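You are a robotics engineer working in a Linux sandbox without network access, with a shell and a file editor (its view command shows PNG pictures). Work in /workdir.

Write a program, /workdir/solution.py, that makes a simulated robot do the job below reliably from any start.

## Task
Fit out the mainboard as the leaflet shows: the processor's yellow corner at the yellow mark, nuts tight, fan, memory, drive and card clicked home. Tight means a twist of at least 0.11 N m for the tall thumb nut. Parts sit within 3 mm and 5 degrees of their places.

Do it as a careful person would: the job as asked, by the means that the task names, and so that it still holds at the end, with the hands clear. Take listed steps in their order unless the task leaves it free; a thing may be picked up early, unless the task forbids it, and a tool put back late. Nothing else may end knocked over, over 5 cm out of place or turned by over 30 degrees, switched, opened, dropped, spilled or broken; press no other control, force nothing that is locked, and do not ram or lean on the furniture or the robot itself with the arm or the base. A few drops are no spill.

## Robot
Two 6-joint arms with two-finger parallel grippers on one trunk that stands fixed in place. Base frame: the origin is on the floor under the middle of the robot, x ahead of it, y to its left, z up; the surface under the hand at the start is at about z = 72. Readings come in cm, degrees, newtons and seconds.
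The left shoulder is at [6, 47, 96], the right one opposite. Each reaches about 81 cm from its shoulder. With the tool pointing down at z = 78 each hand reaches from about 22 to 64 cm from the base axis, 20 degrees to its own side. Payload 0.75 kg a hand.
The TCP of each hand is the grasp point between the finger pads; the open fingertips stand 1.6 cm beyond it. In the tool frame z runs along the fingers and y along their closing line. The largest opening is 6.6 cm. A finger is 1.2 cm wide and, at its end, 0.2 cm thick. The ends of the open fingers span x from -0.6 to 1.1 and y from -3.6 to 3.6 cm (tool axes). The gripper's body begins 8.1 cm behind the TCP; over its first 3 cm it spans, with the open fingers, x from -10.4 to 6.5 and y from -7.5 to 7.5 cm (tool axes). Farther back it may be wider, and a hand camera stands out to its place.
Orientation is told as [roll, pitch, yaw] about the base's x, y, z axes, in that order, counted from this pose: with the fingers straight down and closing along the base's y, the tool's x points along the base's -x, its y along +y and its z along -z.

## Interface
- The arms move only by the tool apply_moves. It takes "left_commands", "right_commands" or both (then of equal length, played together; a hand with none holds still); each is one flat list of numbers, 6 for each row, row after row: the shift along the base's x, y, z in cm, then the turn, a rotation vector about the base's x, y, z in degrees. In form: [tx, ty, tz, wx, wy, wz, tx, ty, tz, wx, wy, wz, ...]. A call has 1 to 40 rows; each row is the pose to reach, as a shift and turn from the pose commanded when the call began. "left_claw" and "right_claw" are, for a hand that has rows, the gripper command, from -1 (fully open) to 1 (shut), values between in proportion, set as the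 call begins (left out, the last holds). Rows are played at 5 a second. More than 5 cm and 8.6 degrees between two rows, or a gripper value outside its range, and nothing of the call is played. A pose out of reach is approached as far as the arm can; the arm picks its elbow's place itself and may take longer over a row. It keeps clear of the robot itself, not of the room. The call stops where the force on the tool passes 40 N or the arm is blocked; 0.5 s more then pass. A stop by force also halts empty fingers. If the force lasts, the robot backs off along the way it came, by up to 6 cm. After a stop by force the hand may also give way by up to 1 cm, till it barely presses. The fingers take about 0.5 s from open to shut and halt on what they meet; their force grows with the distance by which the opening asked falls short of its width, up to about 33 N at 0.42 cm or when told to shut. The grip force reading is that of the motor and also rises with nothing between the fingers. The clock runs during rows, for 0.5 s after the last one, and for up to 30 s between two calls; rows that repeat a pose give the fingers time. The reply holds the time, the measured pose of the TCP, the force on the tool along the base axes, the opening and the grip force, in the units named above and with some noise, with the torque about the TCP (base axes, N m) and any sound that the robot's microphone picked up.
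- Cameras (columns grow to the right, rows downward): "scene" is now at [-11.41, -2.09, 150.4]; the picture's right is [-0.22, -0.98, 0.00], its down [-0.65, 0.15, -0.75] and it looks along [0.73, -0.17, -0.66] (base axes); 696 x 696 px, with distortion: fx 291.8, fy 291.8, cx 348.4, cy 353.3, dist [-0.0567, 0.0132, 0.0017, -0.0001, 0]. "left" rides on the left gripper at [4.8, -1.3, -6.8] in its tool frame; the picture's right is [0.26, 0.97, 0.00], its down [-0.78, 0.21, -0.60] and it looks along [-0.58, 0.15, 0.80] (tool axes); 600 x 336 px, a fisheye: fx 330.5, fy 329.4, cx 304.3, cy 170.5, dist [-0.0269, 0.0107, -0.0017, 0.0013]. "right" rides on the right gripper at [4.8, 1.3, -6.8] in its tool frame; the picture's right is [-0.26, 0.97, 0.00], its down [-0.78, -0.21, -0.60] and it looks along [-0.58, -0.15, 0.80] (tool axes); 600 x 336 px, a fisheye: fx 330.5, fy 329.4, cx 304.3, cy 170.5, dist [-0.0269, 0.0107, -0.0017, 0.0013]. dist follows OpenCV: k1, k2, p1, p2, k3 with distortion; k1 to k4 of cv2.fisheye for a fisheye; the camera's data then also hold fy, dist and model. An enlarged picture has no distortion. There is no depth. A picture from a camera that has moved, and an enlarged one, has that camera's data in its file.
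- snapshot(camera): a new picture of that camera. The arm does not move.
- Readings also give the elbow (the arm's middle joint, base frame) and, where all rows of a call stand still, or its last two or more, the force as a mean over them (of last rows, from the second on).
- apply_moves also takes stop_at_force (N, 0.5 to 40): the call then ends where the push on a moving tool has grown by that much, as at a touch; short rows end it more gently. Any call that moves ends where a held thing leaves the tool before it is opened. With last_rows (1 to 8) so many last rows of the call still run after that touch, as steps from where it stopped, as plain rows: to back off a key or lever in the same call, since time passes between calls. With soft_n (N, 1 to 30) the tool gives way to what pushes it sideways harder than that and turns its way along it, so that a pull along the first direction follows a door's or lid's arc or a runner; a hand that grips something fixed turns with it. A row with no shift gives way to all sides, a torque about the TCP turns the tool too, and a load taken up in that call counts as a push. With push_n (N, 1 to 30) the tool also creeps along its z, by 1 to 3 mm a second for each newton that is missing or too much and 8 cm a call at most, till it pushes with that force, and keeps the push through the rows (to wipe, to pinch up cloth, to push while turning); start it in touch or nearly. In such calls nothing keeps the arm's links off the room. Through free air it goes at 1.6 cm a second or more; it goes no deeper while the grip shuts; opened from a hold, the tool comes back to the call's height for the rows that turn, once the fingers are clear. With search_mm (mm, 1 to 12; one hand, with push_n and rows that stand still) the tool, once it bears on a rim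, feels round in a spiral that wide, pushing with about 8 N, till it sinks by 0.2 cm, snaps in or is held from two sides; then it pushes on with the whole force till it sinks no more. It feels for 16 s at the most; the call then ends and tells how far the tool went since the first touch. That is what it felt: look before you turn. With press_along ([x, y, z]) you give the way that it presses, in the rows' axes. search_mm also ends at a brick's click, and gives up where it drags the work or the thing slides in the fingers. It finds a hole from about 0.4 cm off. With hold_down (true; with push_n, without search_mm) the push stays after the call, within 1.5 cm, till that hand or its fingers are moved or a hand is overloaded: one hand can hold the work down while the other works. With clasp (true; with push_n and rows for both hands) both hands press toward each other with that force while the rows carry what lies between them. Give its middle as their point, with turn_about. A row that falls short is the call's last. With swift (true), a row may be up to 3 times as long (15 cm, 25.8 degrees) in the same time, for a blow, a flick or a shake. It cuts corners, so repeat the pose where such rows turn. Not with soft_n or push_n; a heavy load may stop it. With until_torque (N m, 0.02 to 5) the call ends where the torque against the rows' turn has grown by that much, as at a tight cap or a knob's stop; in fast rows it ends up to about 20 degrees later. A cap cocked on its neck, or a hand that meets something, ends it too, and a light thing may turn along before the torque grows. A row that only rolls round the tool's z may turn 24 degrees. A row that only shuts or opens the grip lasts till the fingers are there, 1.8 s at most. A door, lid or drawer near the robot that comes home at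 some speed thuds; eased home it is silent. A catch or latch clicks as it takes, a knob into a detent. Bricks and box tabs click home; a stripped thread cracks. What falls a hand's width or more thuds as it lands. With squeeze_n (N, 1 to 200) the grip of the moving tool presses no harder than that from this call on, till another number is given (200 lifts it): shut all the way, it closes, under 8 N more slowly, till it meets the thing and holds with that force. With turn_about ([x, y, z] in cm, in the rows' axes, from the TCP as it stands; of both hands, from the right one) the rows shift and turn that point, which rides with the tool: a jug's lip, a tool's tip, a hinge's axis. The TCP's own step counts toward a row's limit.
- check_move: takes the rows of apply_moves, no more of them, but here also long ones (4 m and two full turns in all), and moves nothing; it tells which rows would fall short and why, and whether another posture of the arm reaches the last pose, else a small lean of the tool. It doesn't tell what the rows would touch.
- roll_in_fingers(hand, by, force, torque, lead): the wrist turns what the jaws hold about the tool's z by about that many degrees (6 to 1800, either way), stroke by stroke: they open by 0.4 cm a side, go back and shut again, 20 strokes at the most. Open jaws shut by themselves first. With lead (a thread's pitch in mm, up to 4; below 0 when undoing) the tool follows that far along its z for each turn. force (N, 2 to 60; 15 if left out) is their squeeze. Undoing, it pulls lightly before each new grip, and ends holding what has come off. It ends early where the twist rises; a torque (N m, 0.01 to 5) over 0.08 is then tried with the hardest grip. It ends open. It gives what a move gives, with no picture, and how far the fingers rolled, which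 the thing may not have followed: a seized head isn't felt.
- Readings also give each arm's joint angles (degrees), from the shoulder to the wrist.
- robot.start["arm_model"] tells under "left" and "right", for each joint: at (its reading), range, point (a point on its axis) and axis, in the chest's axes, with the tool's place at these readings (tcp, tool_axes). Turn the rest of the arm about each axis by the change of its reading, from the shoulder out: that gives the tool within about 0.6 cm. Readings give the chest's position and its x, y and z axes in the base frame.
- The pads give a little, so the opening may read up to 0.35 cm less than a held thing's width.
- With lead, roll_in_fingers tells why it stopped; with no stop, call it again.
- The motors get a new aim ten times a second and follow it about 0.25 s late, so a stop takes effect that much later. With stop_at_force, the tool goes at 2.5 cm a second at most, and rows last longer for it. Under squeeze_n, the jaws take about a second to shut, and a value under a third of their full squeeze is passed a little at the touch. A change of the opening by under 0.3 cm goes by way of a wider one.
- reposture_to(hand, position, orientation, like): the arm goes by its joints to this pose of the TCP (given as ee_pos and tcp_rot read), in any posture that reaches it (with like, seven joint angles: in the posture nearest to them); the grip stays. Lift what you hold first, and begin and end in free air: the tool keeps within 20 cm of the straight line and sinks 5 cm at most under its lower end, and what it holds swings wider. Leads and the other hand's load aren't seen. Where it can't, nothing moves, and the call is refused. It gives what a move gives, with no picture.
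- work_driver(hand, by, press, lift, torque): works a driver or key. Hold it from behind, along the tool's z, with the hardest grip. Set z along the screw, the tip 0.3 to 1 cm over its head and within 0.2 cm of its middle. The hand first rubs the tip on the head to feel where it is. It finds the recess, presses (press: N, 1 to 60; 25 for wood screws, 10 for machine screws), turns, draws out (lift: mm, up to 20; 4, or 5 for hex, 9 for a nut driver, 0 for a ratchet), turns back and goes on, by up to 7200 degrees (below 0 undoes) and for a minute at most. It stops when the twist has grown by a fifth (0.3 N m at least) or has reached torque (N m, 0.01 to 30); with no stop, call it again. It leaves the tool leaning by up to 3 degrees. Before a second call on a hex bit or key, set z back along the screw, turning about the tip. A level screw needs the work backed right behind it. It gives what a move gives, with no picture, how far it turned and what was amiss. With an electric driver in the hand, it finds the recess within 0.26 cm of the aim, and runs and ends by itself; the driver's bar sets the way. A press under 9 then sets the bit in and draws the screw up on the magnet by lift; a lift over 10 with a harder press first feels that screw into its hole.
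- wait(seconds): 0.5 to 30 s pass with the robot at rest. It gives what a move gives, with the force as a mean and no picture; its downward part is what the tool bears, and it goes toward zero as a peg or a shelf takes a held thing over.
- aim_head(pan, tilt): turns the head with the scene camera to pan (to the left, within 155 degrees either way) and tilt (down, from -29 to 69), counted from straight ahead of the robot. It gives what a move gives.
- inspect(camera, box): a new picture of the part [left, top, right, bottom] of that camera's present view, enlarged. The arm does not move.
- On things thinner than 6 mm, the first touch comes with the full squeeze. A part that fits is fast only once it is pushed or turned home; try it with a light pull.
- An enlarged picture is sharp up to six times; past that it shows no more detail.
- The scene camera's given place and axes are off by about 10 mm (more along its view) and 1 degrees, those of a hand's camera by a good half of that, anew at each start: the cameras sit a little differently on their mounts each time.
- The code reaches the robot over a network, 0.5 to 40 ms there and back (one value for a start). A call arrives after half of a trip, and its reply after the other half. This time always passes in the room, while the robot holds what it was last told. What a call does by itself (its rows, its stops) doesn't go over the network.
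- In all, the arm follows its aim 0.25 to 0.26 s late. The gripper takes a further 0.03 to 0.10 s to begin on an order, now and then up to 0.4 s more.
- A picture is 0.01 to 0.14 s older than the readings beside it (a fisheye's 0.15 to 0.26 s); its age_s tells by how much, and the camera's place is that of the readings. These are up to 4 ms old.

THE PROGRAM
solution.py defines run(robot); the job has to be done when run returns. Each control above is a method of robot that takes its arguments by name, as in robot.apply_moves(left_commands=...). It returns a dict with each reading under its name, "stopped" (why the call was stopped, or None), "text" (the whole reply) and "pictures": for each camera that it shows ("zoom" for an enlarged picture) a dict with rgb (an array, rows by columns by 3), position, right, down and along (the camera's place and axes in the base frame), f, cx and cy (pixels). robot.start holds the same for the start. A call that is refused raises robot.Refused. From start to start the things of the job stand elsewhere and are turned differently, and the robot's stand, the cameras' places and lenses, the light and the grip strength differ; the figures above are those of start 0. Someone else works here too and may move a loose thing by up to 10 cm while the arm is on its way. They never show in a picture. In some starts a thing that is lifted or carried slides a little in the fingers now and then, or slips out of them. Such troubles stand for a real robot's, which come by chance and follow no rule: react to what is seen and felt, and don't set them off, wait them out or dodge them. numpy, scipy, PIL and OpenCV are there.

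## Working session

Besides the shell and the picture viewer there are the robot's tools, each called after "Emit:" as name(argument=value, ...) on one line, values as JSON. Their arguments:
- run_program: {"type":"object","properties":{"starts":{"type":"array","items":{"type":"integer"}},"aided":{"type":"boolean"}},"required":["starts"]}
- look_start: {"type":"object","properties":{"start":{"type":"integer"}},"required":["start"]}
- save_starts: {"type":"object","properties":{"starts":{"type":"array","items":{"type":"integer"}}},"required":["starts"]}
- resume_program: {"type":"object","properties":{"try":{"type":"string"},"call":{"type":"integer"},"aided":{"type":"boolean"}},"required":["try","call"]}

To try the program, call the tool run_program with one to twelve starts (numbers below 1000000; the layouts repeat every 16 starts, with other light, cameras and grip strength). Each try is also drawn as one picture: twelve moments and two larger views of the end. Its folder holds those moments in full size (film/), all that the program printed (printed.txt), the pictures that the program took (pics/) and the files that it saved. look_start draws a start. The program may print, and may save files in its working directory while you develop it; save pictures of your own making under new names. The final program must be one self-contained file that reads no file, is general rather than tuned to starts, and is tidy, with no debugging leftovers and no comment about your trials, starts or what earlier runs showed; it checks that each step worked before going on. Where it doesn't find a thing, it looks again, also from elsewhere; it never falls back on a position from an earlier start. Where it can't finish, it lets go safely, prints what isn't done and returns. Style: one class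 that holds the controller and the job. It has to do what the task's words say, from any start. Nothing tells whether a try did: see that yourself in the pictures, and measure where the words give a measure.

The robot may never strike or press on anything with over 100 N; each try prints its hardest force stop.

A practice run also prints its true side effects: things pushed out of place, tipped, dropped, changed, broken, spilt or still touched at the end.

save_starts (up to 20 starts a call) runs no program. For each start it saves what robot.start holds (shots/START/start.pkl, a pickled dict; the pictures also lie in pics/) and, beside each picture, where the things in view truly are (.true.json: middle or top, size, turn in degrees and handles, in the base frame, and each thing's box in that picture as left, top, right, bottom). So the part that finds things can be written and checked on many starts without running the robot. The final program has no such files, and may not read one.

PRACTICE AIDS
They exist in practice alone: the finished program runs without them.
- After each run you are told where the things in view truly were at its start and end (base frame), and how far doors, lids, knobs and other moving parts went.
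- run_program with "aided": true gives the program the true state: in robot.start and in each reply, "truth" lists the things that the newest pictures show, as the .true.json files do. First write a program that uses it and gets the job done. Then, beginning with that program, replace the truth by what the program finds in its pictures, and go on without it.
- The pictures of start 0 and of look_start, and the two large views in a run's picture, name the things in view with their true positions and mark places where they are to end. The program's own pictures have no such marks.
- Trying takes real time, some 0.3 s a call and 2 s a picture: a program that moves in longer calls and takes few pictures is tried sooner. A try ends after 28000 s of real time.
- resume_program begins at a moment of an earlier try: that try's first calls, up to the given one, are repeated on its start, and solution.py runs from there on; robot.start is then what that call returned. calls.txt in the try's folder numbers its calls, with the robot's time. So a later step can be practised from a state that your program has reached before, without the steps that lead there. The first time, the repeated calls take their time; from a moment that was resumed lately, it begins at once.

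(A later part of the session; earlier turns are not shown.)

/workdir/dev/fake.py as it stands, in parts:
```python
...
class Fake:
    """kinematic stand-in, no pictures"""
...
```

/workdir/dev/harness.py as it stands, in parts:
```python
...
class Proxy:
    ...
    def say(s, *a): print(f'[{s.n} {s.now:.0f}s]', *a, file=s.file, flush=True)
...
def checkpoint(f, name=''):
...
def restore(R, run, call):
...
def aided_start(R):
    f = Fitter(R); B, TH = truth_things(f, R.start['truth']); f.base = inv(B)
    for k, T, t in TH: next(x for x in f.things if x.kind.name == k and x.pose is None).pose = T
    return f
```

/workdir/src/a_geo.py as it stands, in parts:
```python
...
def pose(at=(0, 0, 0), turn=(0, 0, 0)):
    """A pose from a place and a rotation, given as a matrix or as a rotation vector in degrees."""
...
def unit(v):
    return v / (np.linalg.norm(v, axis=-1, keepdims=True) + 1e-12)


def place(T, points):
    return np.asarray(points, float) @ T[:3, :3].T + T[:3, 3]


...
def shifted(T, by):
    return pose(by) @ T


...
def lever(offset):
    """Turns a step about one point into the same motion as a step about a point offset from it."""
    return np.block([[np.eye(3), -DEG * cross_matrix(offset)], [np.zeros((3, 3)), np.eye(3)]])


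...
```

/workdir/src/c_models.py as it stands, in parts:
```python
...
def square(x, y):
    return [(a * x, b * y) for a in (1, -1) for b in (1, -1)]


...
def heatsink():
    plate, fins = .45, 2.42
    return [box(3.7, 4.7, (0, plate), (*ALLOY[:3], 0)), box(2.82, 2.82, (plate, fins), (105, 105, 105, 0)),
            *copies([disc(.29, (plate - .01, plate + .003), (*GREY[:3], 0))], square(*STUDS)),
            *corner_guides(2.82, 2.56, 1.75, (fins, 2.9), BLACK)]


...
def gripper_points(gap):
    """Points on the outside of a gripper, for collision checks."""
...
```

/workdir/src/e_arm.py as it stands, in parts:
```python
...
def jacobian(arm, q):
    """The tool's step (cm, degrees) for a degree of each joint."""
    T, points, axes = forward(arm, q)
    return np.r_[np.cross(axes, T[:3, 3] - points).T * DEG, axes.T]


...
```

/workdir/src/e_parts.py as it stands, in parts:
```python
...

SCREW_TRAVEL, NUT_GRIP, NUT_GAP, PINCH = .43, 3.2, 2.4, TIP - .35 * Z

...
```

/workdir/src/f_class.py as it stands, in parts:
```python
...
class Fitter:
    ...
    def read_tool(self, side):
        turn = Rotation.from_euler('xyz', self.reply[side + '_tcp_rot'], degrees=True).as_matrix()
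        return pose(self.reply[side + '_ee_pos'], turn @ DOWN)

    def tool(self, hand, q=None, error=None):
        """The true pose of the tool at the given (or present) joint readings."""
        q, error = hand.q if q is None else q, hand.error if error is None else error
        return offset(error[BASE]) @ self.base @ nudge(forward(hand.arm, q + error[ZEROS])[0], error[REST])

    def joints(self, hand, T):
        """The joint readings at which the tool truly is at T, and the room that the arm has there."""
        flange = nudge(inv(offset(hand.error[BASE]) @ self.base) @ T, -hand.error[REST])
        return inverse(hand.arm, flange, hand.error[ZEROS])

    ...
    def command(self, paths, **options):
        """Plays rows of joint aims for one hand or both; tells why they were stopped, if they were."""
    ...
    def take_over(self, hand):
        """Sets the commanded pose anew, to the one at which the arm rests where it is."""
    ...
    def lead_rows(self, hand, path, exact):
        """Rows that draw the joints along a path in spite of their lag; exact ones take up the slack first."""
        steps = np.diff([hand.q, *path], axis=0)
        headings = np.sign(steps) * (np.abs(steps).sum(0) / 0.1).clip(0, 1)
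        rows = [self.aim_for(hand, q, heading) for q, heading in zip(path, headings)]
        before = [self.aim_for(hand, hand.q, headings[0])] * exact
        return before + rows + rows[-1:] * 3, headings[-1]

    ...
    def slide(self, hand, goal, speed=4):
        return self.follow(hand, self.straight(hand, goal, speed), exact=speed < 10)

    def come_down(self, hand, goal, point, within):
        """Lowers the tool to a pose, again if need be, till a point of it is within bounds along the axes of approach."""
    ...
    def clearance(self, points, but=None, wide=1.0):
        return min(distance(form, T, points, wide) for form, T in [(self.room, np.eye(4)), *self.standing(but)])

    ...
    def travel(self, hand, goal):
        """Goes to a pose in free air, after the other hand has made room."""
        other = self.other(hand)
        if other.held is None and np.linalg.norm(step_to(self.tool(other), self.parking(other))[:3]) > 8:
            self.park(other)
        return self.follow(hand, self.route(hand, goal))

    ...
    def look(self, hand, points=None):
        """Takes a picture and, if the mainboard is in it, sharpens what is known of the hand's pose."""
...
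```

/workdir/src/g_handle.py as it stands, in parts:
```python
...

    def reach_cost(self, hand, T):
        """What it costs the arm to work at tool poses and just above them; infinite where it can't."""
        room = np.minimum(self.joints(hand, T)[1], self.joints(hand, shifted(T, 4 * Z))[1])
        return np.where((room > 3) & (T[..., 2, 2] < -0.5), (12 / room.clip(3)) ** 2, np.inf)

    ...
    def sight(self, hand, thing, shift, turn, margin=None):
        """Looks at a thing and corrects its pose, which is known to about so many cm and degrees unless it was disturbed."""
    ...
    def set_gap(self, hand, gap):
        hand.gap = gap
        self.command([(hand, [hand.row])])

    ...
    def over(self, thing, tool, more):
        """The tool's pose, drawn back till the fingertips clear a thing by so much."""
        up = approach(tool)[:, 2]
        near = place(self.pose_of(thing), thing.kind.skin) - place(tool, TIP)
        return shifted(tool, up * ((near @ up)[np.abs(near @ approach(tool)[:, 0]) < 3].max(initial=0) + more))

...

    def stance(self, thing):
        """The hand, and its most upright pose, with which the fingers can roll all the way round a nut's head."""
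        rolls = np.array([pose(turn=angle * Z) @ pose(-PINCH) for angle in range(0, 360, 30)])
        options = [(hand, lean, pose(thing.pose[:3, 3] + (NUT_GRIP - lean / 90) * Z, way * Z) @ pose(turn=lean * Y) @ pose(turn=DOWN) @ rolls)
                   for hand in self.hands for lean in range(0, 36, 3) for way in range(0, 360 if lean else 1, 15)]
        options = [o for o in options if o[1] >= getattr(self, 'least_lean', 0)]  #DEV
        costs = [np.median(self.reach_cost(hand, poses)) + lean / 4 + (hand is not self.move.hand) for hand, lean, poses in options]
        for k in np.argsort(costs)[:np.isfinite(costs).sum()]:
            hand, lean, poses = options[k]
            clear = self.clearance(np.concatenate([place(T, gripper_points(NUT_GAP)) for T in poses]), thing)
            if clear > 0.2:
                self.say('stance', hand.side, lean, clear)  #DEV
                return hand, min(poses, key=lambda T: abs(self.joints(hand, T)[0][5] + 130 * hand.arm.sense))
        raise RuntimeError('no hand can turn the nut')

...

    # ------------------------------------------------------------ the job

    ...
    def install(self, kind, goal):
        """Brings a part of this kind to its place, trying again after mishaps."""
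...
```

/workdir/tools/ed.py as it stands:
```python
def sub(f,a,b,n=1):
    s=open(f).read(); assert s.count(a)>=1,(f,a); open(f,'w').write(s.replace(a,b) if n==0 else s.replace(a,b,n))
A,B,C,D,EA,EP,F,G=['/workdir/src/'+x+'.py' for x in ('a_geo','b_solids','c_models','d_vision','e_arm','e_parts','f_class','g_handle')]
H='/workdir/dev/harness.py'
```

```bash
cd /workdir; grep -n -A60 "^\[358 " runs/035_start3/log.txt | cut -c1-260; grep "follow" runs/035_start3/log.txt | head -32 | cut -c1-260
```

```text
87:[358 507s] mid [0.19 0.19] 1.38 ([45.8, 2.4, 78.4], -26.0)
88-[360 510s]     follow 1 3 miss [ 0.08 -0.06 -0.15] dq [-0.03 -0.05  0.39  0.03 -0.66 -0.02] [-0.1 -1.  -1.  -0.   1.   0.2] lag [-1.14 -0.12  0.02  0.05  1.11  0.67  3.07]
89-[360 510s] stance left 3 0.3260175969615865
90-[361 518s]     follow 0 31 miss [-0.01  0.12 -0.45] dq [ 0.01  0.49 -0.1  -0.22  0.06  0.19] [-1. -1.  1. -1. -1.  1.] lag [-1.47 -0.05  0.18  0.01  1.15  0.68  3.07]
91-[362 518s] learn 0.62 2522 [-0.01  0.06  0.07  0.46  0.37  0.54]
92-[363 521s]     follow 1 3 miss [ 0.12 -0.26  0.86] dq [ 0.06 -0.17 -1.31  0.04  1.04  0.04] [ 1.   1.   1.  -0.5 -1.   1. ] lag [-1.36  0.9   0.18 -0.77  1.2   0.72  3.12]
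93-[364 523s]     follow 1 2 miss [-0.2   0.18 -0.8 ] dq [ 0.01  0.3   0.94  0.06 -0.74  0.04] [-0.6  1.   1.  -0.4 -1.  -0.4] lag [-1.47  0.48  0.18 -0.43  1.15  0.7   3.1 ]
94-[365 525s]     follow 1 2 miss [-0.07  0.09 -0.44] dq [-0.03  0.05  0.75  0.05 -0.67  0.03] [ 0.  -1.  -1.  -0.6  1.  -0.3] lag [-1.49  0.16  0.18 -0.17  1.17  0.91  3.11]
95-[366 526s]     follow 1 1 miss [-0.14  0.14 -0.37] dq [-0.    0.02  0.67  0.05 -0.33  0.04] [ 0.1  1.  -1.  -0.5 -1.  -0.4] lag [-1.5  -0.02  0.18 -0.08  1.17  1.02  3.08]
96-[367 528s]     follow 1 2 miss [-0.12  0.08 -0.29] dq [-0.02 -0.16  0.89  0.15 -0.62  0.03] [ 0.2 -1.  -1.  -0.5  1.  -0.3] lag [-1.45 -0.23  0.18  0.09  1.14  1.11  3.1 ]
97-[368 530s]     follow 1 1 miss [ 0.31 -0.45  0.97] dq [ 0.   -0.55 -0.74  0.15 -0.09  0.04] [ 0.   1.  -1.  -1.  -1.  -0.4] lag [-1.32 -0.07  0.06  0.11  1.21  1.06  3.12]
98-[370 533s]     follow 1 1 miss [ 0.23 -0.17  0.72] dq [-0.02 -1.01  0.65 -0.11 -0.78  0.01] [-0.1  1.  -1.   0.  -1.  -0.1] lag [-1.14 -0.22  0.06  0.28  1.31  1.09  2.9 ]
99-[371 535s]     follow 1 1 miss [ 0.04 -0.04  0.21] dq [-0.03  0.2  -0.81  0.09  0.69  0.01] [ 0.2  1.  -1.   1.   1.  -0.1] lag [-1.17 -0.05  0.02  0.11  1.29  1.06  2.99]
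100-[372 537s]     follow 1 1 miss [-0.1   0.12  0.09] dq [-0.04 -0.17  0.16  0.08  0.36  0.01] [ 0.3 -1.   1.  -0.9 -1.  -0.1] lag [-1.11 -0.08  0.02  0.03  1.27  1.03  3.05]
101-[375 539s] stroke 42 twist 0.096 1.07 astray [ 0.11 -0.1  -0.75] [-0.09  0.04  0.16] [0.08] 1.48 22.7 ([45.8, 2.4, 78.4], -27.0)
102-[377 543s]     follow 1 1 miss [ 0.1  -0.01  0.23] dq [-0.03  0.13 -0.69 -0.1   0.53  0.28] [ 0.2  1.  -1.  -0.   1.   0.2] lag [-1.16  0.07  0.02 -0.11  1.26  0.99  2.96]
103-[378 545s]     follow 1 2 miss [-0.08  0.21 -0.49] dq [-0.07  0.1   0.74 -0.01 -0.43 -0.14] [ 0.5  1.   1.   1.  -1.  -1. ] lag [-1.18 -0.12  0.02 -0.    1.25  0.91  3.01]
104-[379 547s]     follow 1 2 miss [ 0.01  0.07 -0.49] dq [-0.02  0.29  0.36 -0.1  -0.54  0.18] [ 0.5 -1.  -1.   0.1  1.   1. ] lag [-1.25 -0.21  0.02  0.14  1.29  0.93  3.07]
105-[380 549s]     follow 1 1 miss [ 0.01 -0.07 -0.1 ] dq [ 0.    0.58 -0.97  0.08  0.57  0.06] [ 0.4  1.  -0.2  1.  -1.  -1. ] lag [-1.38 -0.21  0.02  0.01  1.24  0.93  3.03]
106-[383 551s] stroke 42 twist 0.075 0.46 astray [ 0.14 -0.22  0.02] [-0.06  0.32 -0.19] [0.01] 1.51 22.9 ([45.8, 2.4, 78.4], -27.0)
107-[385 555s]     follow 1 2 miss [ 0.12 -0.19  0.3 ] dq [ 0.03  0.21 -0.99 -0.01  0.39 -0.16] [-0.6  1.  -1.  -0.   1.  -0.4] lag [-1.45  0.08  0.02 -0.1   1.22  0.88  2.94]
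108-[386 557s]     follow 1 2 miss [-0.11  0.13 -0.13] dq [-0.   -0.2   0.64 -0.01 -0.15  0.23] [-0.2  1.   1.   0.1 -1.   1. ] lag [-1.4  -0.11  0.02 -0.06  1.24  0.82  2.96]
109-[387 559s]     follow 1 2 miss [ 0.06 -0.09  0.44] dq [ 0.02 -0.6   0.35 -0.01 -0.26 -0.06] [-0.1 -1.  -1.   0.1  1.  -1. ] lag [-1.22 -0.2   0.02  0.01  1.15  0.84  3.  ]
110-[388 561s]     follow 1 2 miss [-0.05  0.1  -0.49] dq [ 0.01  0.76 -0.59 -0.11  0.38 -0.07] [-0.   1.   0.6  0.1 -1.   0.7] lag [-1.41 -0.2   0.02 -0.09  1.09  0.84  2.94]
111-[389 563s]     follow 1 2 miss [-0.05  0.04 -0.12] dq [-0.02 -0.1   0.44  0.08 -0.26  0.04] [-0.2 -1.   1.   1.   1.   0.6] lag [-1.38 -0.33 -0.02 -0.02  1.08  0.81  2.96]
112-[390 564s]     follow 1 1 miss [ 0.3  -0.25  1.07] dq [-0.02 -0.37 -1.3  -0.12  0.78  0.03] [ 0.3  1.  -0.3 -0.8 -1.  -0.3] lag [-1.3  -0.34 -0.02 -0.21  1.11  0.81  2.9 ]
113-[391 566s]     follow 1 2 miss [ 0.35 -0.29  0.95] dq [-0.03 -0.27 -1.28 -0.12  0.51  0.03] [ 0.2  1.   1.   1.  -1.  -0.3] lag [-1.24  0.03  0.03 -0.32  1.13  0.88  2.89]
114-[392 567s] Traceback (most recent call last):
115-  File "solution.py", line 58, in run
116-    for span in [42]*5: self.stroke(hand, centre, span)
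117-                        ~~~~~~~~~~~^^^^^^^^^^^^^^^^^^^^
118-  File "fitter", line 742, in stroke
119-  File "fitter", line 730, in feel
120-RuntimeError: the fingers slid off the nut
121-
[127 254s]     follow 0 5 miss [-0.1   0.07 -0.08] dq [-0.05  0.13 -0.11  0.22  0.36 -0.01] [ 1.  1. -1. -1.  1. -1.] lag [-1.23 -0.08  0.07  0.12  1.29  0.33  3.28]
[129 257s]     follow 1 4 miss [-0.14  0.16 -0.16] dq [-0.07 -0.08  0.47  0.2   0.03 -0.21] [ 0.7  1.   1.  -1.  -1.   1. ] lag [-1.16 -0.31 -0.04  0.11  1.3   0.23  3.46]
[130 259s]     follow 1 2 miss [0.03 0.01 0.09] dq [ 0.01 -0.09  0.   -0.1   0.02  0.17] [ 0.9 -1.  -1.  -1.   1.   1. ] lag [-1.14 -0.32 -0.    0.11  1.28  0.23  3.41]
[131 261s]     follow 1 1 miss [-0.06  0.03 -0.33] dq [-0.    0.5  -0.38  0.09  0.24 -0.11] [-0.2  1.   1.   1.  -1.  -1. ] lag [-1.28 -0.21 -0.03  0.03  1.21  0.29  3.34]
[132 263s]     follow 1 2 miss [-0.04  0.03 -0.21] dq [ 0.01  0.07  0.27 -0.   -0.25  0.07] [ 0.2 -1.   1.  -0.9  1.   1. ] lag [-1.29 -0.27 -0.03  0.1   1.22  0.26  3.45]
[133 265s]     follow 1 1 miss [ 0.02 -0.02 -0.06] dq [ 0.03  0.16 -0.19 -0.1   0.05  0.09] [-0.3  1.  -0.4  0.  -1.  -0.9] lag [-1.32 -0.27 -0.03  0.09  1.2   0.26  3.45]
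[141 284s]     follow 1 1 miss [ 0.05 -0.07 -0.08] dq [ 0.01  0.19 -0.22  0.02 -0.1   0.28] [ 1.  -1.   1.  -0.1 -1.   1. ] lag [-1.37 -0.21 -0.03  0.11  1.22  0.27  3.45]
[154 319s]     follow 1 1 miss [ 0.13 -0.13  0.56] dq [ 0.02 -0.03 -1.02 -0.1   0.83  0.31] [-0.2  0.2  1.   0.  -1.  -0.1] lag [-1.36  0.02 -0.03 -0.06  1.22  0.33  3.5 ]
[155 321s]     follow 1 1 miss [ 0.05 -0.04  0.22] dq [ 0.02 -0.01 -0.4  -0.1   0.35 -0.09] [-0.2  0.3  1.   1.  -1.  -1. ] lag [-1.36  0.11 -0.03 -0.14  1.22  0.35  3.52]
[156 322s]     follow 1 1 miss [ 0.08 -0.05  0.11] dq [ 0.01  0.03 -0.26 -0.1   0.06  0.31] [-0.2  0.1  1.   1.  -1.   0.9] lag [-1.36  0.16 -0.03 -0.15  1.22  0.36  3.52]
[160 330s]     follow 1 1 miss [ 0.01  0.15 -0.57] dq [-0.04  0.49  0.12 -0.19 -0.25  0.16] [ 0.4 -1.   1.  -0.  -1.   0.4] lag [-1.53  0.12 -0.03 -0.1   1.27  0.35  3.41]
[161 331s]     follow 1 1 miss [-0.07  0.19 -0.28] dq [-0.07  0.36 -0.19  0.01  0.45 -0.08] [ 0.7  1.   0.8  1.  -1.  -1. ] lag [-1.5   0.14 -0.03 -0.19  1.27  0.35  3.6 ]
[162 333s]     follow 1 2 miss [ 0.1  -0.07  0.14] dq [-0.03 -0.22  0.18  0.01 -0.38 -0.04] [ 0.4 -1.  -0.3 -0.   1.   0.4] lag [-1.45  0.13 -0.03 -0.09  1.26  0.35  3.53]
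[163 335s]     follow 1 2 miss [0.04 0.02 0.29] dq [-0.01 -0.41  0.25 -0.07 -0.02  0.02] [ 0.6  1.  -0.2 -0.1 -1.   0.8] lag [-1.33  0.13 -0.03 -0.08  1.32  0.35  3.51]
[164 337s]     follow 1 1 miss [ 0.09 -0.04  0.  ] dq [-0.01 -0.03  0.07 -0.07 -0.3   0.02] [ 0.1  1.  -1.   0.7  0.2 -0.2] lag [-1.32  0.1  -0.03 -0.08  1.32  0.37  3.51]
[168 342s]     follow 1 3 miss [-0.1   0.05 -0.49] dq [ 0.06  0.41  0.14 -0.07 -0.2  -0.03] [ 0.7 -1.  -1.  -0.2  1.   1. ] lag [-1.43  0.06 -0.03 -0.02  1.36  0.38  3.48]
[170 345s]     follow 0 5 miss [ 0.   -0.    0.13] dq [-0.   -0.18  0.11  0.01 -0.    0.02] [-0.3  1.  -1.  -1.   1.  -1. ] lag [-1.38  0.02 -0.04 -0.02  1.37  0.38  3.48]
[172 348s]     follow 1 4 miss [-0.14  0.18 -0.49] dq [ 0.03  0.6  -0.25 -0.12  0.39  0.15] [-0.3  1.   1.   0.2 -1.   0.5] lag [-1.73  0.16 -0.04 -0.25  1.32  0.4   3.32]
[173 350s]     follow 1 2 miss [ 0.02 -0.06  0.65] dq [ 0.03 -1.19  1.12 -0.02 -0.5   0.15] [-0.3 -1.  -1.   1.   1.  -1. ] lag [-1.24 -0.28 -0.03 -0.05  1.07  0.54  3.35]
[174 352s]     follow 1 2 miss [ 0.09 -0.23  0.39] dq [ 0.08 -0.3  -0.15 -0.   -0.21  0.15] [-0.3  1.  -1.   0.2 -1.  -1. ] lag [-1.14 -0.23 -0.03  0.01  1.11  0.53  3.39]
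[175 353s]     follow 1 1 miss [ 0.2  -0.22  0.81] dq [ 0.07 -0.14 -1.28 -0.21  0.78  0.15] [-0.8  1.   1.   0.   1.  -1. ] lag [-1.14  0.11 -0.03 -0.2   1.12  0.67  3.19]
[176 355s]     follow 1 2 miss [-0.1   0.09 -0.27] dq [ 0.06  0.03  0.46 -0.11 -0.21  0.15] [-0.7  1.   1.   1.  -1.  -1. ] lag [-1.14  0.    0.02 -0.15  1.12  0.64  3.21]
[360 510s]     follow 1 3 miss [ 0.08 -0.06 -0.15] dq [-0.03 -0.05  0.39  0.03 -0.66 -0.02] [-0.1 -1.  -1.  -0.   1.   0.2] lag [-1.14 -0.12  0.02  0.05  1.11  0.67  3.07]
[361 518s]     follow 0 31 miss [-0.01  0.12 -0.45] dq [ 0.01  0.49 -0.1  -0.22  0.06  0.19] [-1. -1.  1. -1. -1.  1.] lag [-1.47 -0.05  0.18  0.01  1.15  0.68  3.07]
[363 521s]     follow 1 3 miss [ 0.12 -0.26  0.86] dq [ 0.06 -0.17 -1.31  0.04  1.04  0.04] [ 1.   1.   1.  -0.5 -1.   1. ] lag [-1.36  0.9   0.18 -0.77  1.2   0.72  3.12]
[364 523s]     follow 1 2 miss [-0.2   0.18 -0.8 ] dq [ 0.01  0.3   0.94  0.06 -0.74  0.04] [-0.6  1.   1.  -0.4 -1.  -0.4] lag [-1.47  0.48  0.18 -0.43  1.15  0.7   3.1 ]
[365 525s]     follow 1 2 miss [-0.07  0.09 -0.44] dq [-0.03  0.05  0.75  0.05 -0.67  0.03] [ 0.  -1.  -1.  -0.6  1.  -0.3] lag [-1.49  0.16  0.18 -0.17  1.17  0.91  3.11]
[366 526s]     follow 1 1 miss [-0.14  0.14 -0.37] dq [-0.    0.02  0.67  0.05 -0.33  0.04] [ 0.1  1.  -1.  -0.5 -1.  -0.4] lag [-1.5  -0.02  0.18 -0.08  1.17  1.02  3.08]
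[367 528s]     follow 1 2 miss [-0.12  0.08 -0.29] dq [-0.02 -0.16  0.89  0.15 -0.62  0.03] [ 0.2 -1.  -1.  -0.5  1.  -0.3] lag [-1.45 -0.23  0.18  0.09  1.14  1.11  3.1 ]
[368 530s]     follow 1 1 miss [ 0.31 -0.45  0.97] dq [ 0.   -0.55 -0.74  0.15 -0.09  0.04] [ 0.   1.  -1.  -1.  -1.  -0.4] lag [-1.32 -0.07  0.06  0.11  1.21  1.06  3.12]
[370 533s]     follow 1 1 miss [ 0.23 -0.17  0.72] dq [-0.02 -1.01  0.65 -0.11 -0.78  0.01] [-0.1  1.  -1.   0.  -1.  -0.1] lag [-1.14 -0.22  0.06  0.28  1.31  1.09  2.9 ]
[371 535s]     follow 1 1 miss [ 0.04 -0.04  0.21] dq [-0.03  0.2  -0.81  0.09  0.69  0.01] [ 0.2  1.  -1.   1.   1.  -0.1] lag [-1.17 -0.05  0.02  0.11  1.29  1.06  2.99]
```

View /workdir/runs/035_start3/film.png

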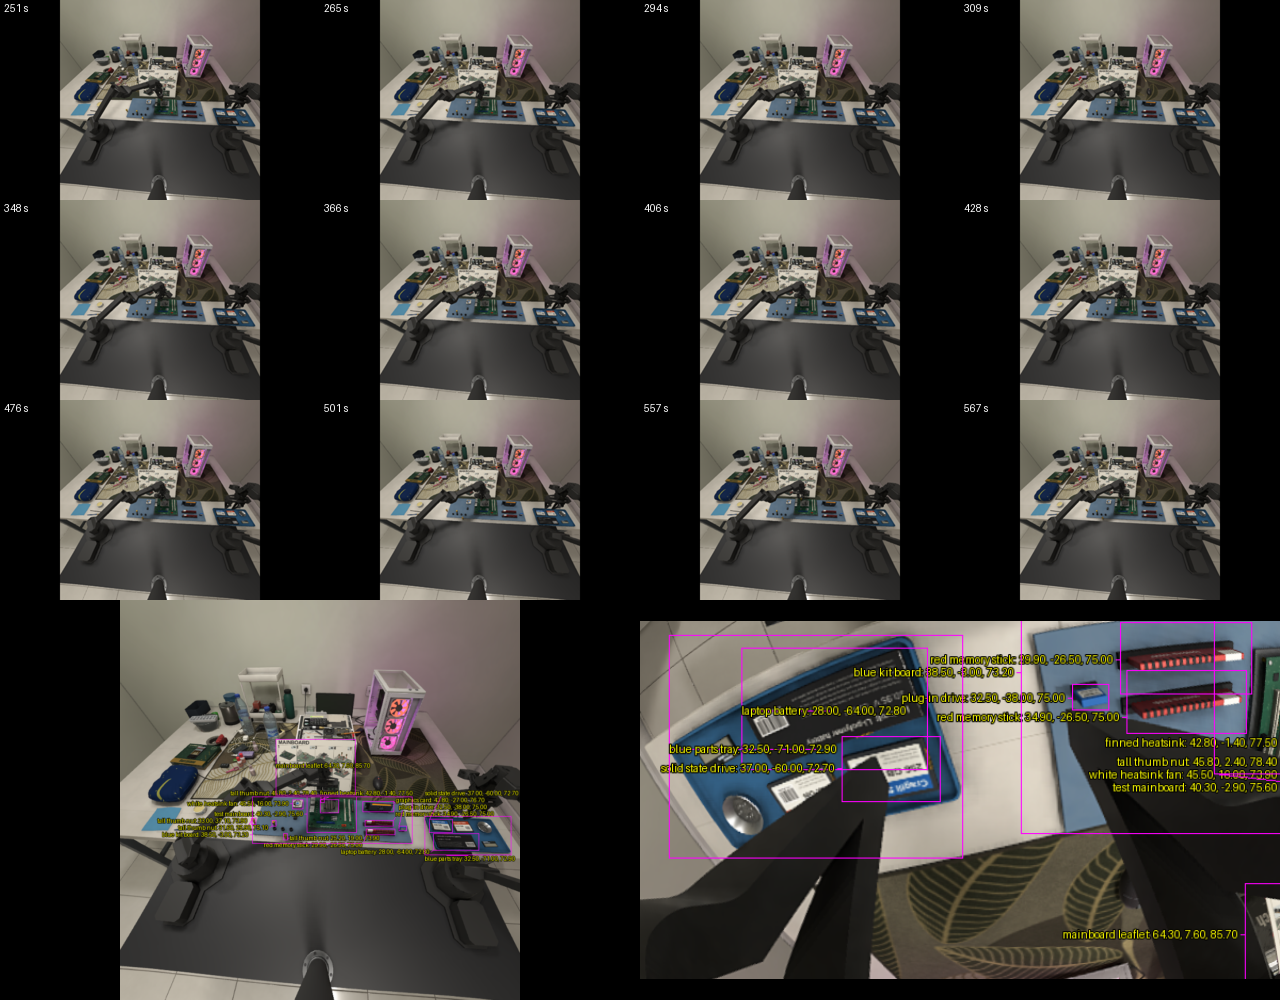

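```bash
cd /workdir
python - <<'E'
exec(open('/workdir/tools/ed.py').read())
s=open(G).read()
a=s.index("    def stance(self, thing):"); b=s.index("    # ------------------------------------------------------------ the job")
new='''    def stance(self, thing, height, span):
        """How best to hold a nut at a height and roll by the span either way: the hand, its pose and the pinched point."""
        rolls = np.array([pose(turn=angle * Z) @ pose(-PINCH) for angle in np.linspace(-span, span, 3 + span // 16)])
        ways = [(lean, way, roll) for lean in range(0, 39, 3) for way in range(0, 360 if lean else 1, 15) for roll in range(0, 360, 12)]
        lean, way, roll = np.transpose(ways)
        middles = np.tile(np.eye(4), (len(ways), 1, 1))
        middles[:, :3, :3] = Rotation.from_euler('ZYZ', np.c_[way, lean, -roll], degrees=True).as_matrix() @ DOWN
        middles[:, :3, 3] = thing.pose[:3, 3] + np.outer(height - lean / 90, Z)
        costs = np.array([2 * self.reach_cost(hand, middles, 5) + (hand is not self.move.hand)
                          + np.where(np.abs(self.joints(hand, middles)[0][:, 5]) + span > 175, np.inf, 0) for hand in self.hands])
        costs += (lean / 15) ** 2 + 20 * middles[:, 2, 1] ** 2 * (span < 90)
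        costs += 99 * (lean < getattr(self, 'least_lean', 0))  #DEV
        for h, k in zip(*np.unravel_index(np.argsort(costs, None)[:np.isfinite(costs).sum()], costs.shape)):
            if self.clearance(np.concatenate([place(T, gripper_points(NUT_GAP)) for T in middles[k] @ rolls]), thing) > 0.2:
                self.say('stance', self.hands[h].side, ways[k], round(costs[h, k], 1), self.joints(self.hands[h], middles[k])[0])  #DEV
                return self.hands[h], middles[k] @ pose(-PINCH)
        raise RuntimeError('no hand can turn the nut')

    def swivel(self, hand, centre, angle):
        """Rolls the last joint to an angle, while the wrist keeps the fingers round the upright through a point."""
        path = np.tile(hand.q, (int(abs(angle - hand.q[5]) / 24) + 2, 1))
        path[:, 5] = np.linspace(hand.q[5], angle, len(path))
        for q in path:
            T = self.tool(hand, q)
            slopes = (lever(T[:3, :3] @ PINCH) @ jacobian(hand.arm, q))[:2, 3:5]
            q[3:5] += np.linalg.solve(slopes, (centre - place(T, PINCH))[:2])
        rows = [np.r_[hand.row[:3], row[3:]] for row in self.lead_rows(hand, path, False)[0]]
        self.command([(hand, rows[:1] * (2 * (hand.gap > 0)) + rows[1:-3])], swift=True)

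    def feel_centre(self, hand, centre):
        """A nut's centre, corrected by where the fingers that are shut on it have gone."""
        if not 1.25 < self.reply[hand.side + '_finger_gap'] < 2.15:
            raise RuntimeError('the fingers slid off the nut')
        across = unit(self.tool(hand)[:3, 1] * [1, 1, 0])
        return centre + 0.7 * across * ((place(self.tool(hand), PINCH) - centre) @ across)

    def strokes(self, thing, height, spans):
        """Turns a nut stroke by stroke, each by twice its span, and gives the twist at the end of each."""
        hand, stance = self.stance(thing, height, max(spans))
        hand.gap, centre, middle = NUT_GAP, place(stance, PINCH), self.joints(hand, stance)[0][5]
        middle *= max(spans) < 90
        self.travel(hand, shifted(stance, 3 * Z))
        self.look(hand, centre + [(x, y, -3) for x, y in square(5, 5)])
        self.come_down(hand, stance, PINCH, (.2, .2, .3))
        for span in spans:
            hand.gap = NUT_GAP
            self.swivel(hand, centre, middle - hand.arm.sense * span)
            astray = centre - place(self.tool(hand), PINCH)
            if np.linalg.norm(astray) > 0.35:
                self.come_down(hand, shifted(self.tool(hand), astray), PINCH, (.2, .2, .3))
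            self.set_gap(hand, 0)
            centre = self.feel_centre(hand, centre)
            self.swivel(hand, centre, middle + hand.arm.sense * span)
            centre = self.feel_centre(hand, centre)
            twist = -self.read_tool(hand.side)[:3, 2] @ self.reply[hand.side + '_wrist_torque']
            self.say('stroke', span, 'twist', round(twist, 3), 'astray', astray, place(self.tool(hand), PINCH) - centre, centre - place(stance, PINCH), self.reply[hand.side + '_finger_gap'], self.reply[hand.side + '_grip_force'], self.nut_truth(thing) if span < 50 else '')  #DEV
            yield twist

    def leave_nut(self, thing):
        """Opens the fingers that are round a nut, and lifts them clear."""
        for hand in self.hands:
            if hand.gap < OPEN and np.linalg.norm(place(self.tool(hand), TIP) - thing.pose[:3, 3]) < 5:
                self.set_gap(hand, NUT_GAP)
                self.slide(hand, self.over(thing, self.tool(hand), 1))
                return hand

'''
open(G,'w').write(s[:a]+new+s[b:])
sub(EP,"SCREW_TRAVEL, NUT_GRIP, NUT_GAP, PINCH = .43, 3.2, 2.4, TIP - .35 * Z","SCREW_TRAVEL, NUT_GAP, PINCH = .43, 2.3, np.array([.15, 0, 1.15])")
sub(G,'''    def reach_cost(self, hand, T):''','''    def reach_cost(self, hand, T, least=3):''')
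sub(G,'''(room > 3) & (T[..., 2, 2] < -0.5)''','''(room > least) & (T[..., 2, 2] < -0.5)''')
E
cat > dev/t41.py <<'E'
exec(open('/workdir/dev/fake.py').read().split("if __name__")[0])
os.makedirs('/tmp/fake',exist_ok=True); os.chdir('/tmp/fake')
for k in map(int,sys.argv[1:]):
    f=aided_start(Proxy(Fake(k))); f.say=lambda *a: print('   ',*a,end='')
    K=f.kinds; T=f.things
    T[0].pose=K[0].places[0]; T[1].pose=K[1].places[0]
    for i,goal in enumerate(K[2].places):
        t=T[2+i]; t.pose=shifted(goal,-.43*Z); f.move=Record(hand=f.left); t0=time.time(); print(k,i,end='')
        for h,s in ((3.2,168),(2.4,20)):
            try: f.stance(t,h,s)
            except RuntimeError: print('    NONE',end='')
        print('  ',round(time.time()-t0,1))
E
export OMP_NUM_THREADS=1 OPENBLAS_NUM_THREADS=1; python dev/t41.py 0 1 2 3 4 6 11 12
```

```text
0 0    stance right (6, 165, 132) 8.6 [36.04 63.76 34.71 -4.77 77.79  3.9 ]    stance right (15, 225, 348) 3.1 [ 33.53  53.3   58.47   3.67  53.57 154.73]   1.2
0 1    stance right (6, 210, 180) 1.8 [27.89 49.51 62.93  0.25 61.57 -2.21]    stance right (3, 195, 60) 2.0 [  28.21   52.59   58.27   -0.75   66.22 -106.5 ]   0.6
0 2    stance right (6, 210, 168) 1.7 [38.31 47.86 66.16 -1.   60.04 -3.23]    stance right (3, 240, 324) 1.8 [ 37.59  50.88  61.65   1.26  64.7  121.08]   0.4
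0 3    stance right (3, 210, 180) 1.4 [31.14 41.25 78.77 -0.07 56.97  1.18]    stance right (3, 225, 180) 1.4 [ 30.83  42.13  78.84   0.88  56.12 -14.64]   0.1
1 0    stance left (30, 120, 156) 6.5 [45.81 59.2  49.39 10.42 42.65  3.94]    stance right (18, 240, 180) 4.4 [ 42.96  57.98  49.78   6.34  55.15 -19.88]   0.5
1 1    stance right (9, 225, 180) 2.1 [38.76 50.47 61.38  1.13 59.21 -6.74]    stance right (6, 240, 144) 2.3 [ 38.33  53.79  56.1    2.45  64.55 -58.61]   0.3
1 2    stance right (9, 195, 144) 2.5 [50.46 54.42 53.58 -5.76 64.76  1.59]    stance right (9, 240, 324) 2.6 [ 48.07  53.88  56.27   2.12  61.06 131.19]   0.4
1 3    stance right (3, 225, 180) 1.5 [43.13 45.07 71.35  0.11 60.58 -1.93]    stance right (3, 225, 180) 1.5 [43.13 45.85 71.53  0.11 59.62 -1.93]   0.1
2 0    stance left (21, 120, 156) 3.8 [35.87 57.63 49.69 10.45 53.83 -4.9 ]    stance left (21, 120, 216) 5.0 [ 35.87  58.36  49.83  10.57  52.98 -65.1 ]   0.6
2 1    stance right (30, 240, 204) 13.4 [40.12 64.15 39.47 13.1  48.63 -2.13]    stance right (36, 240, 144) 12.6 [ 39.52  60.85  50.16  20.24  36.47 -69.33]   0.7
2 2    stance left (9, 135, 180) 1.4 [41.96 53.59 55.27  0.54 62.15 -3.25]    stance left (9, 135, 180) 1.5 [41.96 54.3  55.48  0.54 61.23 -3.26]   0.1
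2 3    stance right (21, 225, 180) 4.6 [46.84 56.64 51.67 -0.85 50.71  2.26]    stance right (21, 225, 180) 4.8 [46.84 57.38 51.8  -0.86 49.84  2.28]   0.3
3 0    stance left (12, 135, 180) 1.6 [48.49 53.04 56.8  -0.85 58.18  3.86]    stance left (12, 105, 204) 2.1 [ 46.34  54.94  54.65   6.61  60.   -55.45]   0.4
3 1    stance right (6, 225, 180) 2.1 [46.15 52.03 58.01 -0.13 63.96  1.21]    stance right (6, 240, 144) 2.2 [ 45.6   52.9   57.92   1.67  63.37 -51.08]   0.4
3 2    stance left (6, 120, 168) 0.8 [52.55 48.69 64.56  0.89 60.8   4.15]    stance left (6, 120, 180) 0.8 [52.55 49.44 64.75  0.9  59.86 -7.86]   0.1
3 3    stance right (3, 225, 180) 1.5 [50.85 45.58 70.41 -0.35 61.02  6.02]    stance right (3, 225, 180) 1.6 [50.85 46.36 70.6  -0.35 60.06  6.02]   0.1
4 0    stance left (21, 120, 156) 3.4 [42.99 55.72 53.48  7.77 50.89  3.14]    stance left (18, 120, 216) 4.4 [ 43.28  58.74  48.3    6.17  55.83 -55.42]   0.5
4 1    stance right (12, 225, 180) 3.2 [42.57 56.28 50.44  0.58 61.3  -2.65]    stance right (15, 240, 144) 3.8 [ 41.17  55.18  54.79   5.79  55.94 -57.48]   0.5
4 2    stance left (9, 135, 180) 1.5 [49.2  53.77 54.91 -0.74 62.34  4.5 ]    stance left (12, 135, 180) 1.5 [49.28 52.21 60.09 -1.08 55.74  4.79]   0.1
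4 3    stance right (6, 225, 180) 1.9 [46.91 50.39 61.26 -0.23 62.35  2.  ]    stance right (6, 225, 180) 2.0 [46.91 51.13 61.46 -0.23 61.42  2.01]   0.1
6 0    stance right (3, 225, 180) 1.8 [44.57 50.65 60.46  0.02 65.89 -0.44]    stance right (6, 225, 168) 1.8 [ 44.57  49.2   65.21   0.05  59.59 -12.46]   0.2
6 1    stance right (3, 225, 192) 1.4 [38.17 40.5  80.23  0.43 56.29  4.94]    stance right (0, 0, 264) 1.4 [ 38.31  43.08  76.86   0.    60.06 -57.69]   0.2
6 2    stance right (3, 225, 180) 1.4 [49.32 42.38 76.61 -0.27 58.03  4.46]    stance right (3, 255, 336) 1.5 [ 48.73  43.37  76.42   1.57  57.53 128.91]   0.3
6 3    stance right (0, 0, 324) 1.2 [42.92 34.71 91.19  0.   54.09  6.92]    stance right (0, 0, 276) 1.2 [ 42.92  35.62  91.36   0.    53.02 -41.08]   0.2
11 0    NONE    stance right (30, 240, 0) 8.0 [ 38.43  60.24  48.94  15.45  43.64 149.79]   0.5
11 1    stance right (15, 240, 204) 3.7 [34.07 56.89 49.7   7.5  60.07 -4.92]    stance right (15, 240, 144) 4.3 [ 34.07  57.6   49.9    7.57  59.18 -65.05]   0.7
11 2    stance left (27, 135, 192) 5.5 [49.13 58.73 49.24 -2.64 45.12 -6.46]    stance right (15, 240, 312) 4.8 [ 43.93  58.31  48.47   4.8   58.87 113.96]   1.0
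11 3    stance right (6, 225, 180) 1.9 [39.52 50.87 60.26  0.64 62.9  -5.74]    stance right (6, 225, 180) 2.0 [39.52 51.59 60.47  0.65 61.96 -5.75]   0.1
12 0    stance right (3, 225, 180) 1.5 [40.6  43.68 74.05  0.27 59.28 -4.53]    stance right (3, 225, 168) 1.5 [ 40.6   44.48  74.23   0.27  58.3  -16.54]   0.2
12 1    stance right (0, 0, 324) 1.3 [33.59 37.27 86.29  0.   56.44 -2.41]    stance right (0, 0, 228) 1.3 [ 33.59  38.14  86.46   0.    55.4  -98.41]   0.2
12 2    stance right (0, 0, 312) 1.3 [45.34 37.8  85.27  0.   56.93 -2.66]    stance right (0, 0, 84) 1.3 [ 45.34  38.66  85.44  -0.    55.9  129.34]   0.2
12 3    stance right (0, 0, 324) 1.2 [ 38.02  29.9  100.28   0.    49.82   2.02]    stance right (0, 0, 300) 1.2 [ 38.02  30.87 100.45   0.    48.68 -21.98]   0.2
```

```bash
cd /workdir; python - <<'E'
exec(open('/workdir/tools/ed.py').read())
s=open(G).read()
a=s.index("    def stance(self, thing, height, span):"); b=s.index("    def swivel(")
s=s[:a]+'''    def stance(self, thing, height, span):
        """How best to pinch a nut at a height and roll by the span either way, clear of the heatsink."""
        rolls = np.array([pose(turn=angle * Z) for angle in np.linspace(-span, span, 3 + span // 16)]) @ pose(-PINCH)
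        angles = np.array([(way, lean, roll) for lean in range(0, 39, 3) for way in range(0, 360 if lean else 1, 15)
                           for roll in range(0, 360, 12)])
        poses, lean = np.tile(np.eye(4), (len(angles), 1, 1)), angles[:, 1]
        poses[:, :3, :3] = Rotation.from_euler('ZYZ', angles, degrees=True).as_matrix() @ DOWN
        poses[:, :3, 3] = thing.pose[:3, 3] + np.outer(height - lean / 90, Z)
        costs = np.array([np.where(np.abs(self.joints(hand, poses)[0][:, 5]) + span < 172, 2 * self.reach_cost(hand, poses), np.inf)
                          + 1.5 * (hand is not self.move.hand) for hand in self.hands])
        costs += (lean / 15) ** 2 + 20 * poses[:, 2, 1] ** 2 * (span < 90) + 150 / span
        costs += 99 * (lean < getattr(self, 'least_lean', 0))  #DEV
        for h, k in zip(*np.unravel_index(np.argsort(costs, None)[:np.isfinite(costs).sum()], costs.shape)):
            if self.clearance(np.concatenate([place(T, gripper_points(NUT_GAP)) for T in poses[k] @ rolls]), thing) > 0.2:
                self.say('stance', span, self.hands[h].side, angles[k], round(costs[h, k], 1), self.joints(self.hands[h], poses[k])[0].round())  #DEV
                return Record(cost=costs[h, k], hand=self.hands[h], pose=poses[k] @ pose(-PINCH), span=span)
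        return Record(cost=np.inf)

'''+s[b:]
a=s.index("    def strokes(self"); b=s.index("    # ------------------------------------------------------------ the job")
s=s[:a]+'''    def strokes(self, thing, height, spans, angle):
        """Turns a nut by an angle in strokes of the handiest of the spans; gives each stroke's turn and the twist at its end."""
        stance = min((self.stance(thing, height, span) for span in spans), key=lambda stance: stance.cost)
        if np.isinf(stance.cost):
            raise RuntimeError('no hand can turn the nut')
        hand, centre, count = stance.hand, place(stance.pose, PINCH), int(np.ceil(angle / 2 / stance.span))
        self.move.hand, hand.gap, middle = hand, NUT_GAP, self.joints(hand, stance.pose)[0][5]
        self.travel(hand, shifted(stance.pose, 3 * Z))
        self.look(hand, centre + [(x, y, -3) for x, y in square(5, 5)])
        self.come_down(hand, stance.pose, PINCH, (.2, .2, .3))
        for _ in range(count):
            hand.gap = NUT_GAP
            self.swivel(hand, centre, middle - hand.arm.sense * angle / count / 2)
            astray = centre - place(self.tool(hand), PINCH)
            if np.linalg.norm(astray) > 0.35:
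                self.come_down(hand, shifted(self.tool(hand), astray), PINCH, (.2, .2, .3))
            self.set_gap(hand, 0)
            centre = self.feel_centre(hand, centre)
            self.swivel(hand, centre, middle + hand.arm.sense * angle / count / 2)
            twist = -self.read_tool(hand.side)[:3, 2] @ self.reply[hand.side + '_wrist_torque']
            self.say('stroke', round(angle / count), 'twist', round(twist, 3), 'astray', astray, place(self.tool(hand), PINCH) - centre, centre - place(stance.pose, PINCH), self.reply[hand.side + '_finger_gap'], self.reply[hand.side + '_grip_force'], self.nut_truth(thing) if stance.span < 30 else '')  #DEV
            yield angle / count, twist
            centre = self.feel_centre(hand, centre)

    def leave_nut(self, thing):
        hand = self.move.hand
        self.set_gap(hand, NUT_GAP)
        self.slide(hand, shifted(self.tool(hand), max(thing.pose[2, 3] + 5 - place(self.tool(hand), TIP)[2], 0.5) * Z))

    def screw_down(self, thing):
        """Runs a nut down by its top in long strokes; then, with a deeper grip and short ones, till the twist shows it tight."""
        thing.pose = seated = shifted(thing.pose, -SCREW_TRAVEL * Z)
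        left, firm = RUN_DOWN, 0
        for _ in range(5):
            try:
                if left > 100:
                    for turn, _ in self.strokes(thing, 3.2, (161, 70, 40), left):
                        left -= turn
                    self.leave_nut(thing)
                for _, twist in self.strokes(thing, 2.4, (20,), 640):
                    firm += twist > TIGHT + 0.015
                    if firm == 4:
                        break
            except (RuntimeError, self.robot.Refused) as mishap:
                print(f'Tightening a nut: {mishap}')
                self.say('MISHAP', mishap)  #DEV
                self.take_over(self.move.hand)
            self.leave_nut(thing)
            thing.done = firm >= 4
            if thing.done:
                return
            self.sight(self.move.hand, thing, .3, 1, 2)
            thing.done, thing.pose = True, seated
        print("A nut may not be tight.")

'''+s[b:]
open(G,'w').write(s)
sub(EP,"SCREW_TRAVEL, NUT_GAP, PINCH = .43, 2.3, np.array([.15, 0, 1.15])","""# A nut goes down its stud by so much, is nearly down after so many degrees, and is tight at this twist.
SCREW_TRAVEL, RUN_DOWN, TIGHT = .43, 2250, .11
NUT_GAP, PINCH = 2.3, np.array([.15, 0, 1.15])""")
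sub(G,'''    def reach_cost(self, hand, T, least=3):''','''    def reach_cost(self, hand, T):''')
sub(G,'''(room > least) & (T[..., 2, 2] < -0.5)''','''(room > 3) & (T[..., 2, 2] < -0.5)''')
E
sed -i 's/for h,s in ((3.2,168),(2.4,20)):/for h,s in ((3.2,161),(3.2,70),(3.2,40),(2.4,20)):/' dev/t41.py
export OMP_NUM_THREADS=1 OPENBLAS_NUM_THREADS=1; python dev/t41.py 0 2 11 | sed 's/   stance/\n   /g'
cat > solution.py <<'E'
exec(open('/workdir/dev/harness.py').read())
def run(robot):
    R=Proxy(robot); R.watch=True; f=self=restore(R,'031',126); thing=f.move.thing
    try:
        f.least_lean=30; f.screw_down(thing); f.least_lean=0
        kind=f.kinds[2]; checkpoint(f,'nut'); thing=f.install(kind,kind.places[1]); checkpoint(f,'screw'); f.screw_down(thing)
    except Exception: R.say(traceback.format_exc()); print(traceback.format_exc())
    pickle.dump(R.log,open('log.pkl','wb'))
E
```

```text
0 0 
    161 right [165   6 240] 10.0 [36. 64. 35. -5. 78. -8.] 
    70 right [180   6 180] 8.5 [36. 62. 38. -4. 75. 36.] 
    40 right [255  15   0] 7.7 [ 31.  56.  52.  12.  62. 131.] 
    20 right [225  12  24] 11.2 [ 34.  56.  53.   3.  59. 144.]   6.7
0 1 
    161 right [210   6 180] 3.3 [28. 50. 63.  0. 62. -2.] 
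    70 right [210   6 180] 4.5 [28. 50. 63.  0. 62. -2.] 
    40 right [210   6 180] 6.1 [28. 50. 63.  0. 62. -2.] 
    20 right [195   3 300] 10.0 [  28.   53.   58.   -1.   66. -107.]   0.7
0 2 
    161 right [210   6 192] 3.2 [38. 48. 66. -1. 60. -3.] 
    70 right [225   6 180] 4.4 [38. 48. 66.  1. 60. -8.] 
    40 right [225   6 180] 6.0 [38. 48. 66.  1. 60. -8.] 
    20 right [240   3  36] 9.8 [ 38.  51.  62.   1.  65. 121.]   0.5
0 3 
    161 right [210   3 180] 2.8 [31. 41. 79. -0. 57.  1.] 
    70 right [210   3 180] 4.0 [31. 41. 79. -0. 57.  1.] 
    40 right [210   3 180] 5.6 [31. 41. 79. -0. 57.  1.] 
    20 right [225   3 180] 9.4 [ 31.  42.  79.   1.  56. -15.]   0.3
2 0 
    161 left [120  21 204] 4.8 [36. 58. 50. 10. 54. -5.] 
    70 left [120  21 180] 6.0 [ 36.  58.  50.  10.  54. -29.] 
    40 left [120  21 180] 7.6 [ 36.  58.  50.  10.  54. -29.] 
    20 left [120  21 144] 12.5 [ 36.  58.  50.  11.  53. -65.]   0.9
2 1 
    161 right [255  36 120] 18.7 [37. 65. 41. 29. 49.  8.] 
    70 right [240  36 180] 12.3 [ 40.  60.  50.  20.  37. -33.] 
    40 right [240  36 216] 16.3 [ 40.  60.  50.  20.  37. -69.] 
    20 right [240  36 216] 20.6 [ 40.  61.  50.  20.  36. -69.]   1.4
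2 2 
    161 left [135   9 180] 2.4 [42. 54. 55.  1. 62. -3.] 
    70 left [135   9 180] 3.6 [42. 54. 55.  1. 62. -3.] 
    40 left [135   9 180] 5.2 [42. 54. 55.  1. 62. -3.] 
    20 left [135   9 180] 9.0 [42. 54. 55.  1. 61. -3.]   0.3
2 3 
    161 right [225  21 180] 6.0 [47. 57. 52. -1. 51.  2.] 
    70 right [225  21 180] 7.2 [47. 57. 52. -1. 51.  2.] 
    40 right [225  21 180] 8.8 [47. 57. 52. -1. 51.  2.] 
    20 right [225  21 180] 12.8 [47. 57. 52. -1. 50.  2.]   1.0
11 0 
    40 left [135  36  72] 27.5 [  45.   65.   40.    0.   39. -108.] 
    20 right [240  30   0] 16.0 [ 38.  60.  49.  15.  44. 150.]   5.6
11 1 
    161 right [240  15 156] 5.1 [34. 57. 50.  8. 60. -5.] 
    70 right [225  15 168] 6.1 [35. 56. 52.  3. 57.  1.] 
    40 right [225  15 204] 7.9 [ 35.  56.  52.   3.  57. -35.] 
    20 right [240  15 216] 12.3 [ 34.  58.  50.   8.  59. -65.]   0.9
11 2 
    161 left [135  27 168] 6.4 [49. 59. 49. -3. 45. -6.] 
    70 left [135  27 180] 7.6 [49. 59. 49. -3. 45.  6.] 
    40 right [255  18  24] 8.7 [ 42.  57.  50.  11.  58. 118.] 
    20 right [240  15  48] 12.8 [ 44.  58.  48.   5.  59. 114.]   2.3
11 3 
    161 right [225   6 168] 3.4 [40. 51. 60.  1. 63.  6.] 
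    70 right [225   6 180] 4.6 [40. 51. 60.  1. 63. -6.] 
    40 right [225   6 180] 6.2 [40. 51. 60.  1. 63. -6.] 
    20 right [225   6 180] 10.0 [40. 52. 60.  1. 62. -6.]   0.3
```

```bash
cd /workdir; sed -i 's/(161, 70, 40), left/(161, 70, 40, 20), left/' src/g_handle.py
```

```text
(no output)
```

Emit:
resume_program(try="031_start3", call=126, aided=true)

```text
start 3: the program ran to its end; ended at 387 s after 72 calls; force stops 0; side effects: none; picture: runs/036_start3/film.png
truly, at the start (base frame, cm): processor middle [37.0, 16.0, 74.4], turned -90.0 degrees; finned heatsink middle [45.8, 36.6, 74.5], turned -30.0 degrees; tall thumb nut middle [32.5, 12.5, 75.1], turned 167.0 degrees; tall thumb nut middle [25.2, 19.0, 73.9], turned 167.0 degrees; tall thumb nut middle [31.6, 25.9, 75.1], turned 144.0 degrees; tall thumb nut middle [33.0, 37.1, 73.9], turned -74.0 degrees; white heatsink fan middle [45.5, 16.0, 73.9], turned -90.0 degrees; red memory stick middle [29.9, -26.5, 75.0], turned 180.0 degrees; red memory stick middle [34.9, -26.5, 75.0], turned 180.0 degrees; plug-in drive middle [32.5, -38.0, 75.0], turned -90.0 degrees; graphics card middle [43.8, -27.0, 76.7], turned -90.0 degrees; test mainboard middle [40.3, -3.0, 75.6], turned -90.0 degrees; blue kit board middle [38.5, -3.0, 73.2], turned -90.0 degrees; mainboard leaflet middle [64.3, 7.6, 85.7], turned -89.0 degrees
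truly, at the end (base frame, cm): finned heatsink middle [42.9, -1.4, 77.5], turned 91.0 degrees; tall thumb nut middle [45.8, 2.5, 78.5], turned 167.0 degrees; tall thumb nut middle [25.2, 19.0, 73.9], turned 167.0 degrees; tall thumb nut middle [45.8, -5.3, 78.8], turned 16.0 degrees; tall thumb nut middle [33.0, 37.1, 73.9], turned -74.0 degrees; white heatsink fan middle [45.5, 16.0, 73.9], turned -90.0 degrees; red memory stick middle [29.9, -26.5, 75.0], turned 180.0 degrees; red memory stick middle [34.9, -26.5, 75.0], turned 180.0 degrees; plug-in drive middle [32.5, -38.0, 75.0], turned -90.0 degrees; graphics card middle [43.8, -27.0, 76.7], turned -90.0 degrees; laptop battery middle [28.0, -64.0, 72.8], turned -89.0 degrees; solid state drive middle [37.0, -60.0, 72.7], turned -92.0 degrees; blue brush middle [27.0, 71.3, 72.3], turned -82.0 degrees; plastic spudger middle [31.0, 71.0, 72.2], turned -94.0 degrees; blue parts tray middle [32.5, -71.0, 72.9], turned -90.0 degrees; alcohol pad middle [39.0, 70.0, 73.4], turned -90.0 degrees
Tightening a nut: row 24 steps farther than a row can; nothing moved
Traceback (most recent call last):
  File "solution.py", line 6, in run
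    kind=f.kinds[2]; checkpoint(f,'nut'); thing=f.install(kind,kind.places[1]); checkpoint(f,'screw'); f.screw_down(thing)
                                                                                                       ~~~~~~~~~~~~^^^^^^^
  File "fitter", line 786, in screw_down
  File "fitter", line 522, in sight
RuntimeError: the nut isn't where it was
```

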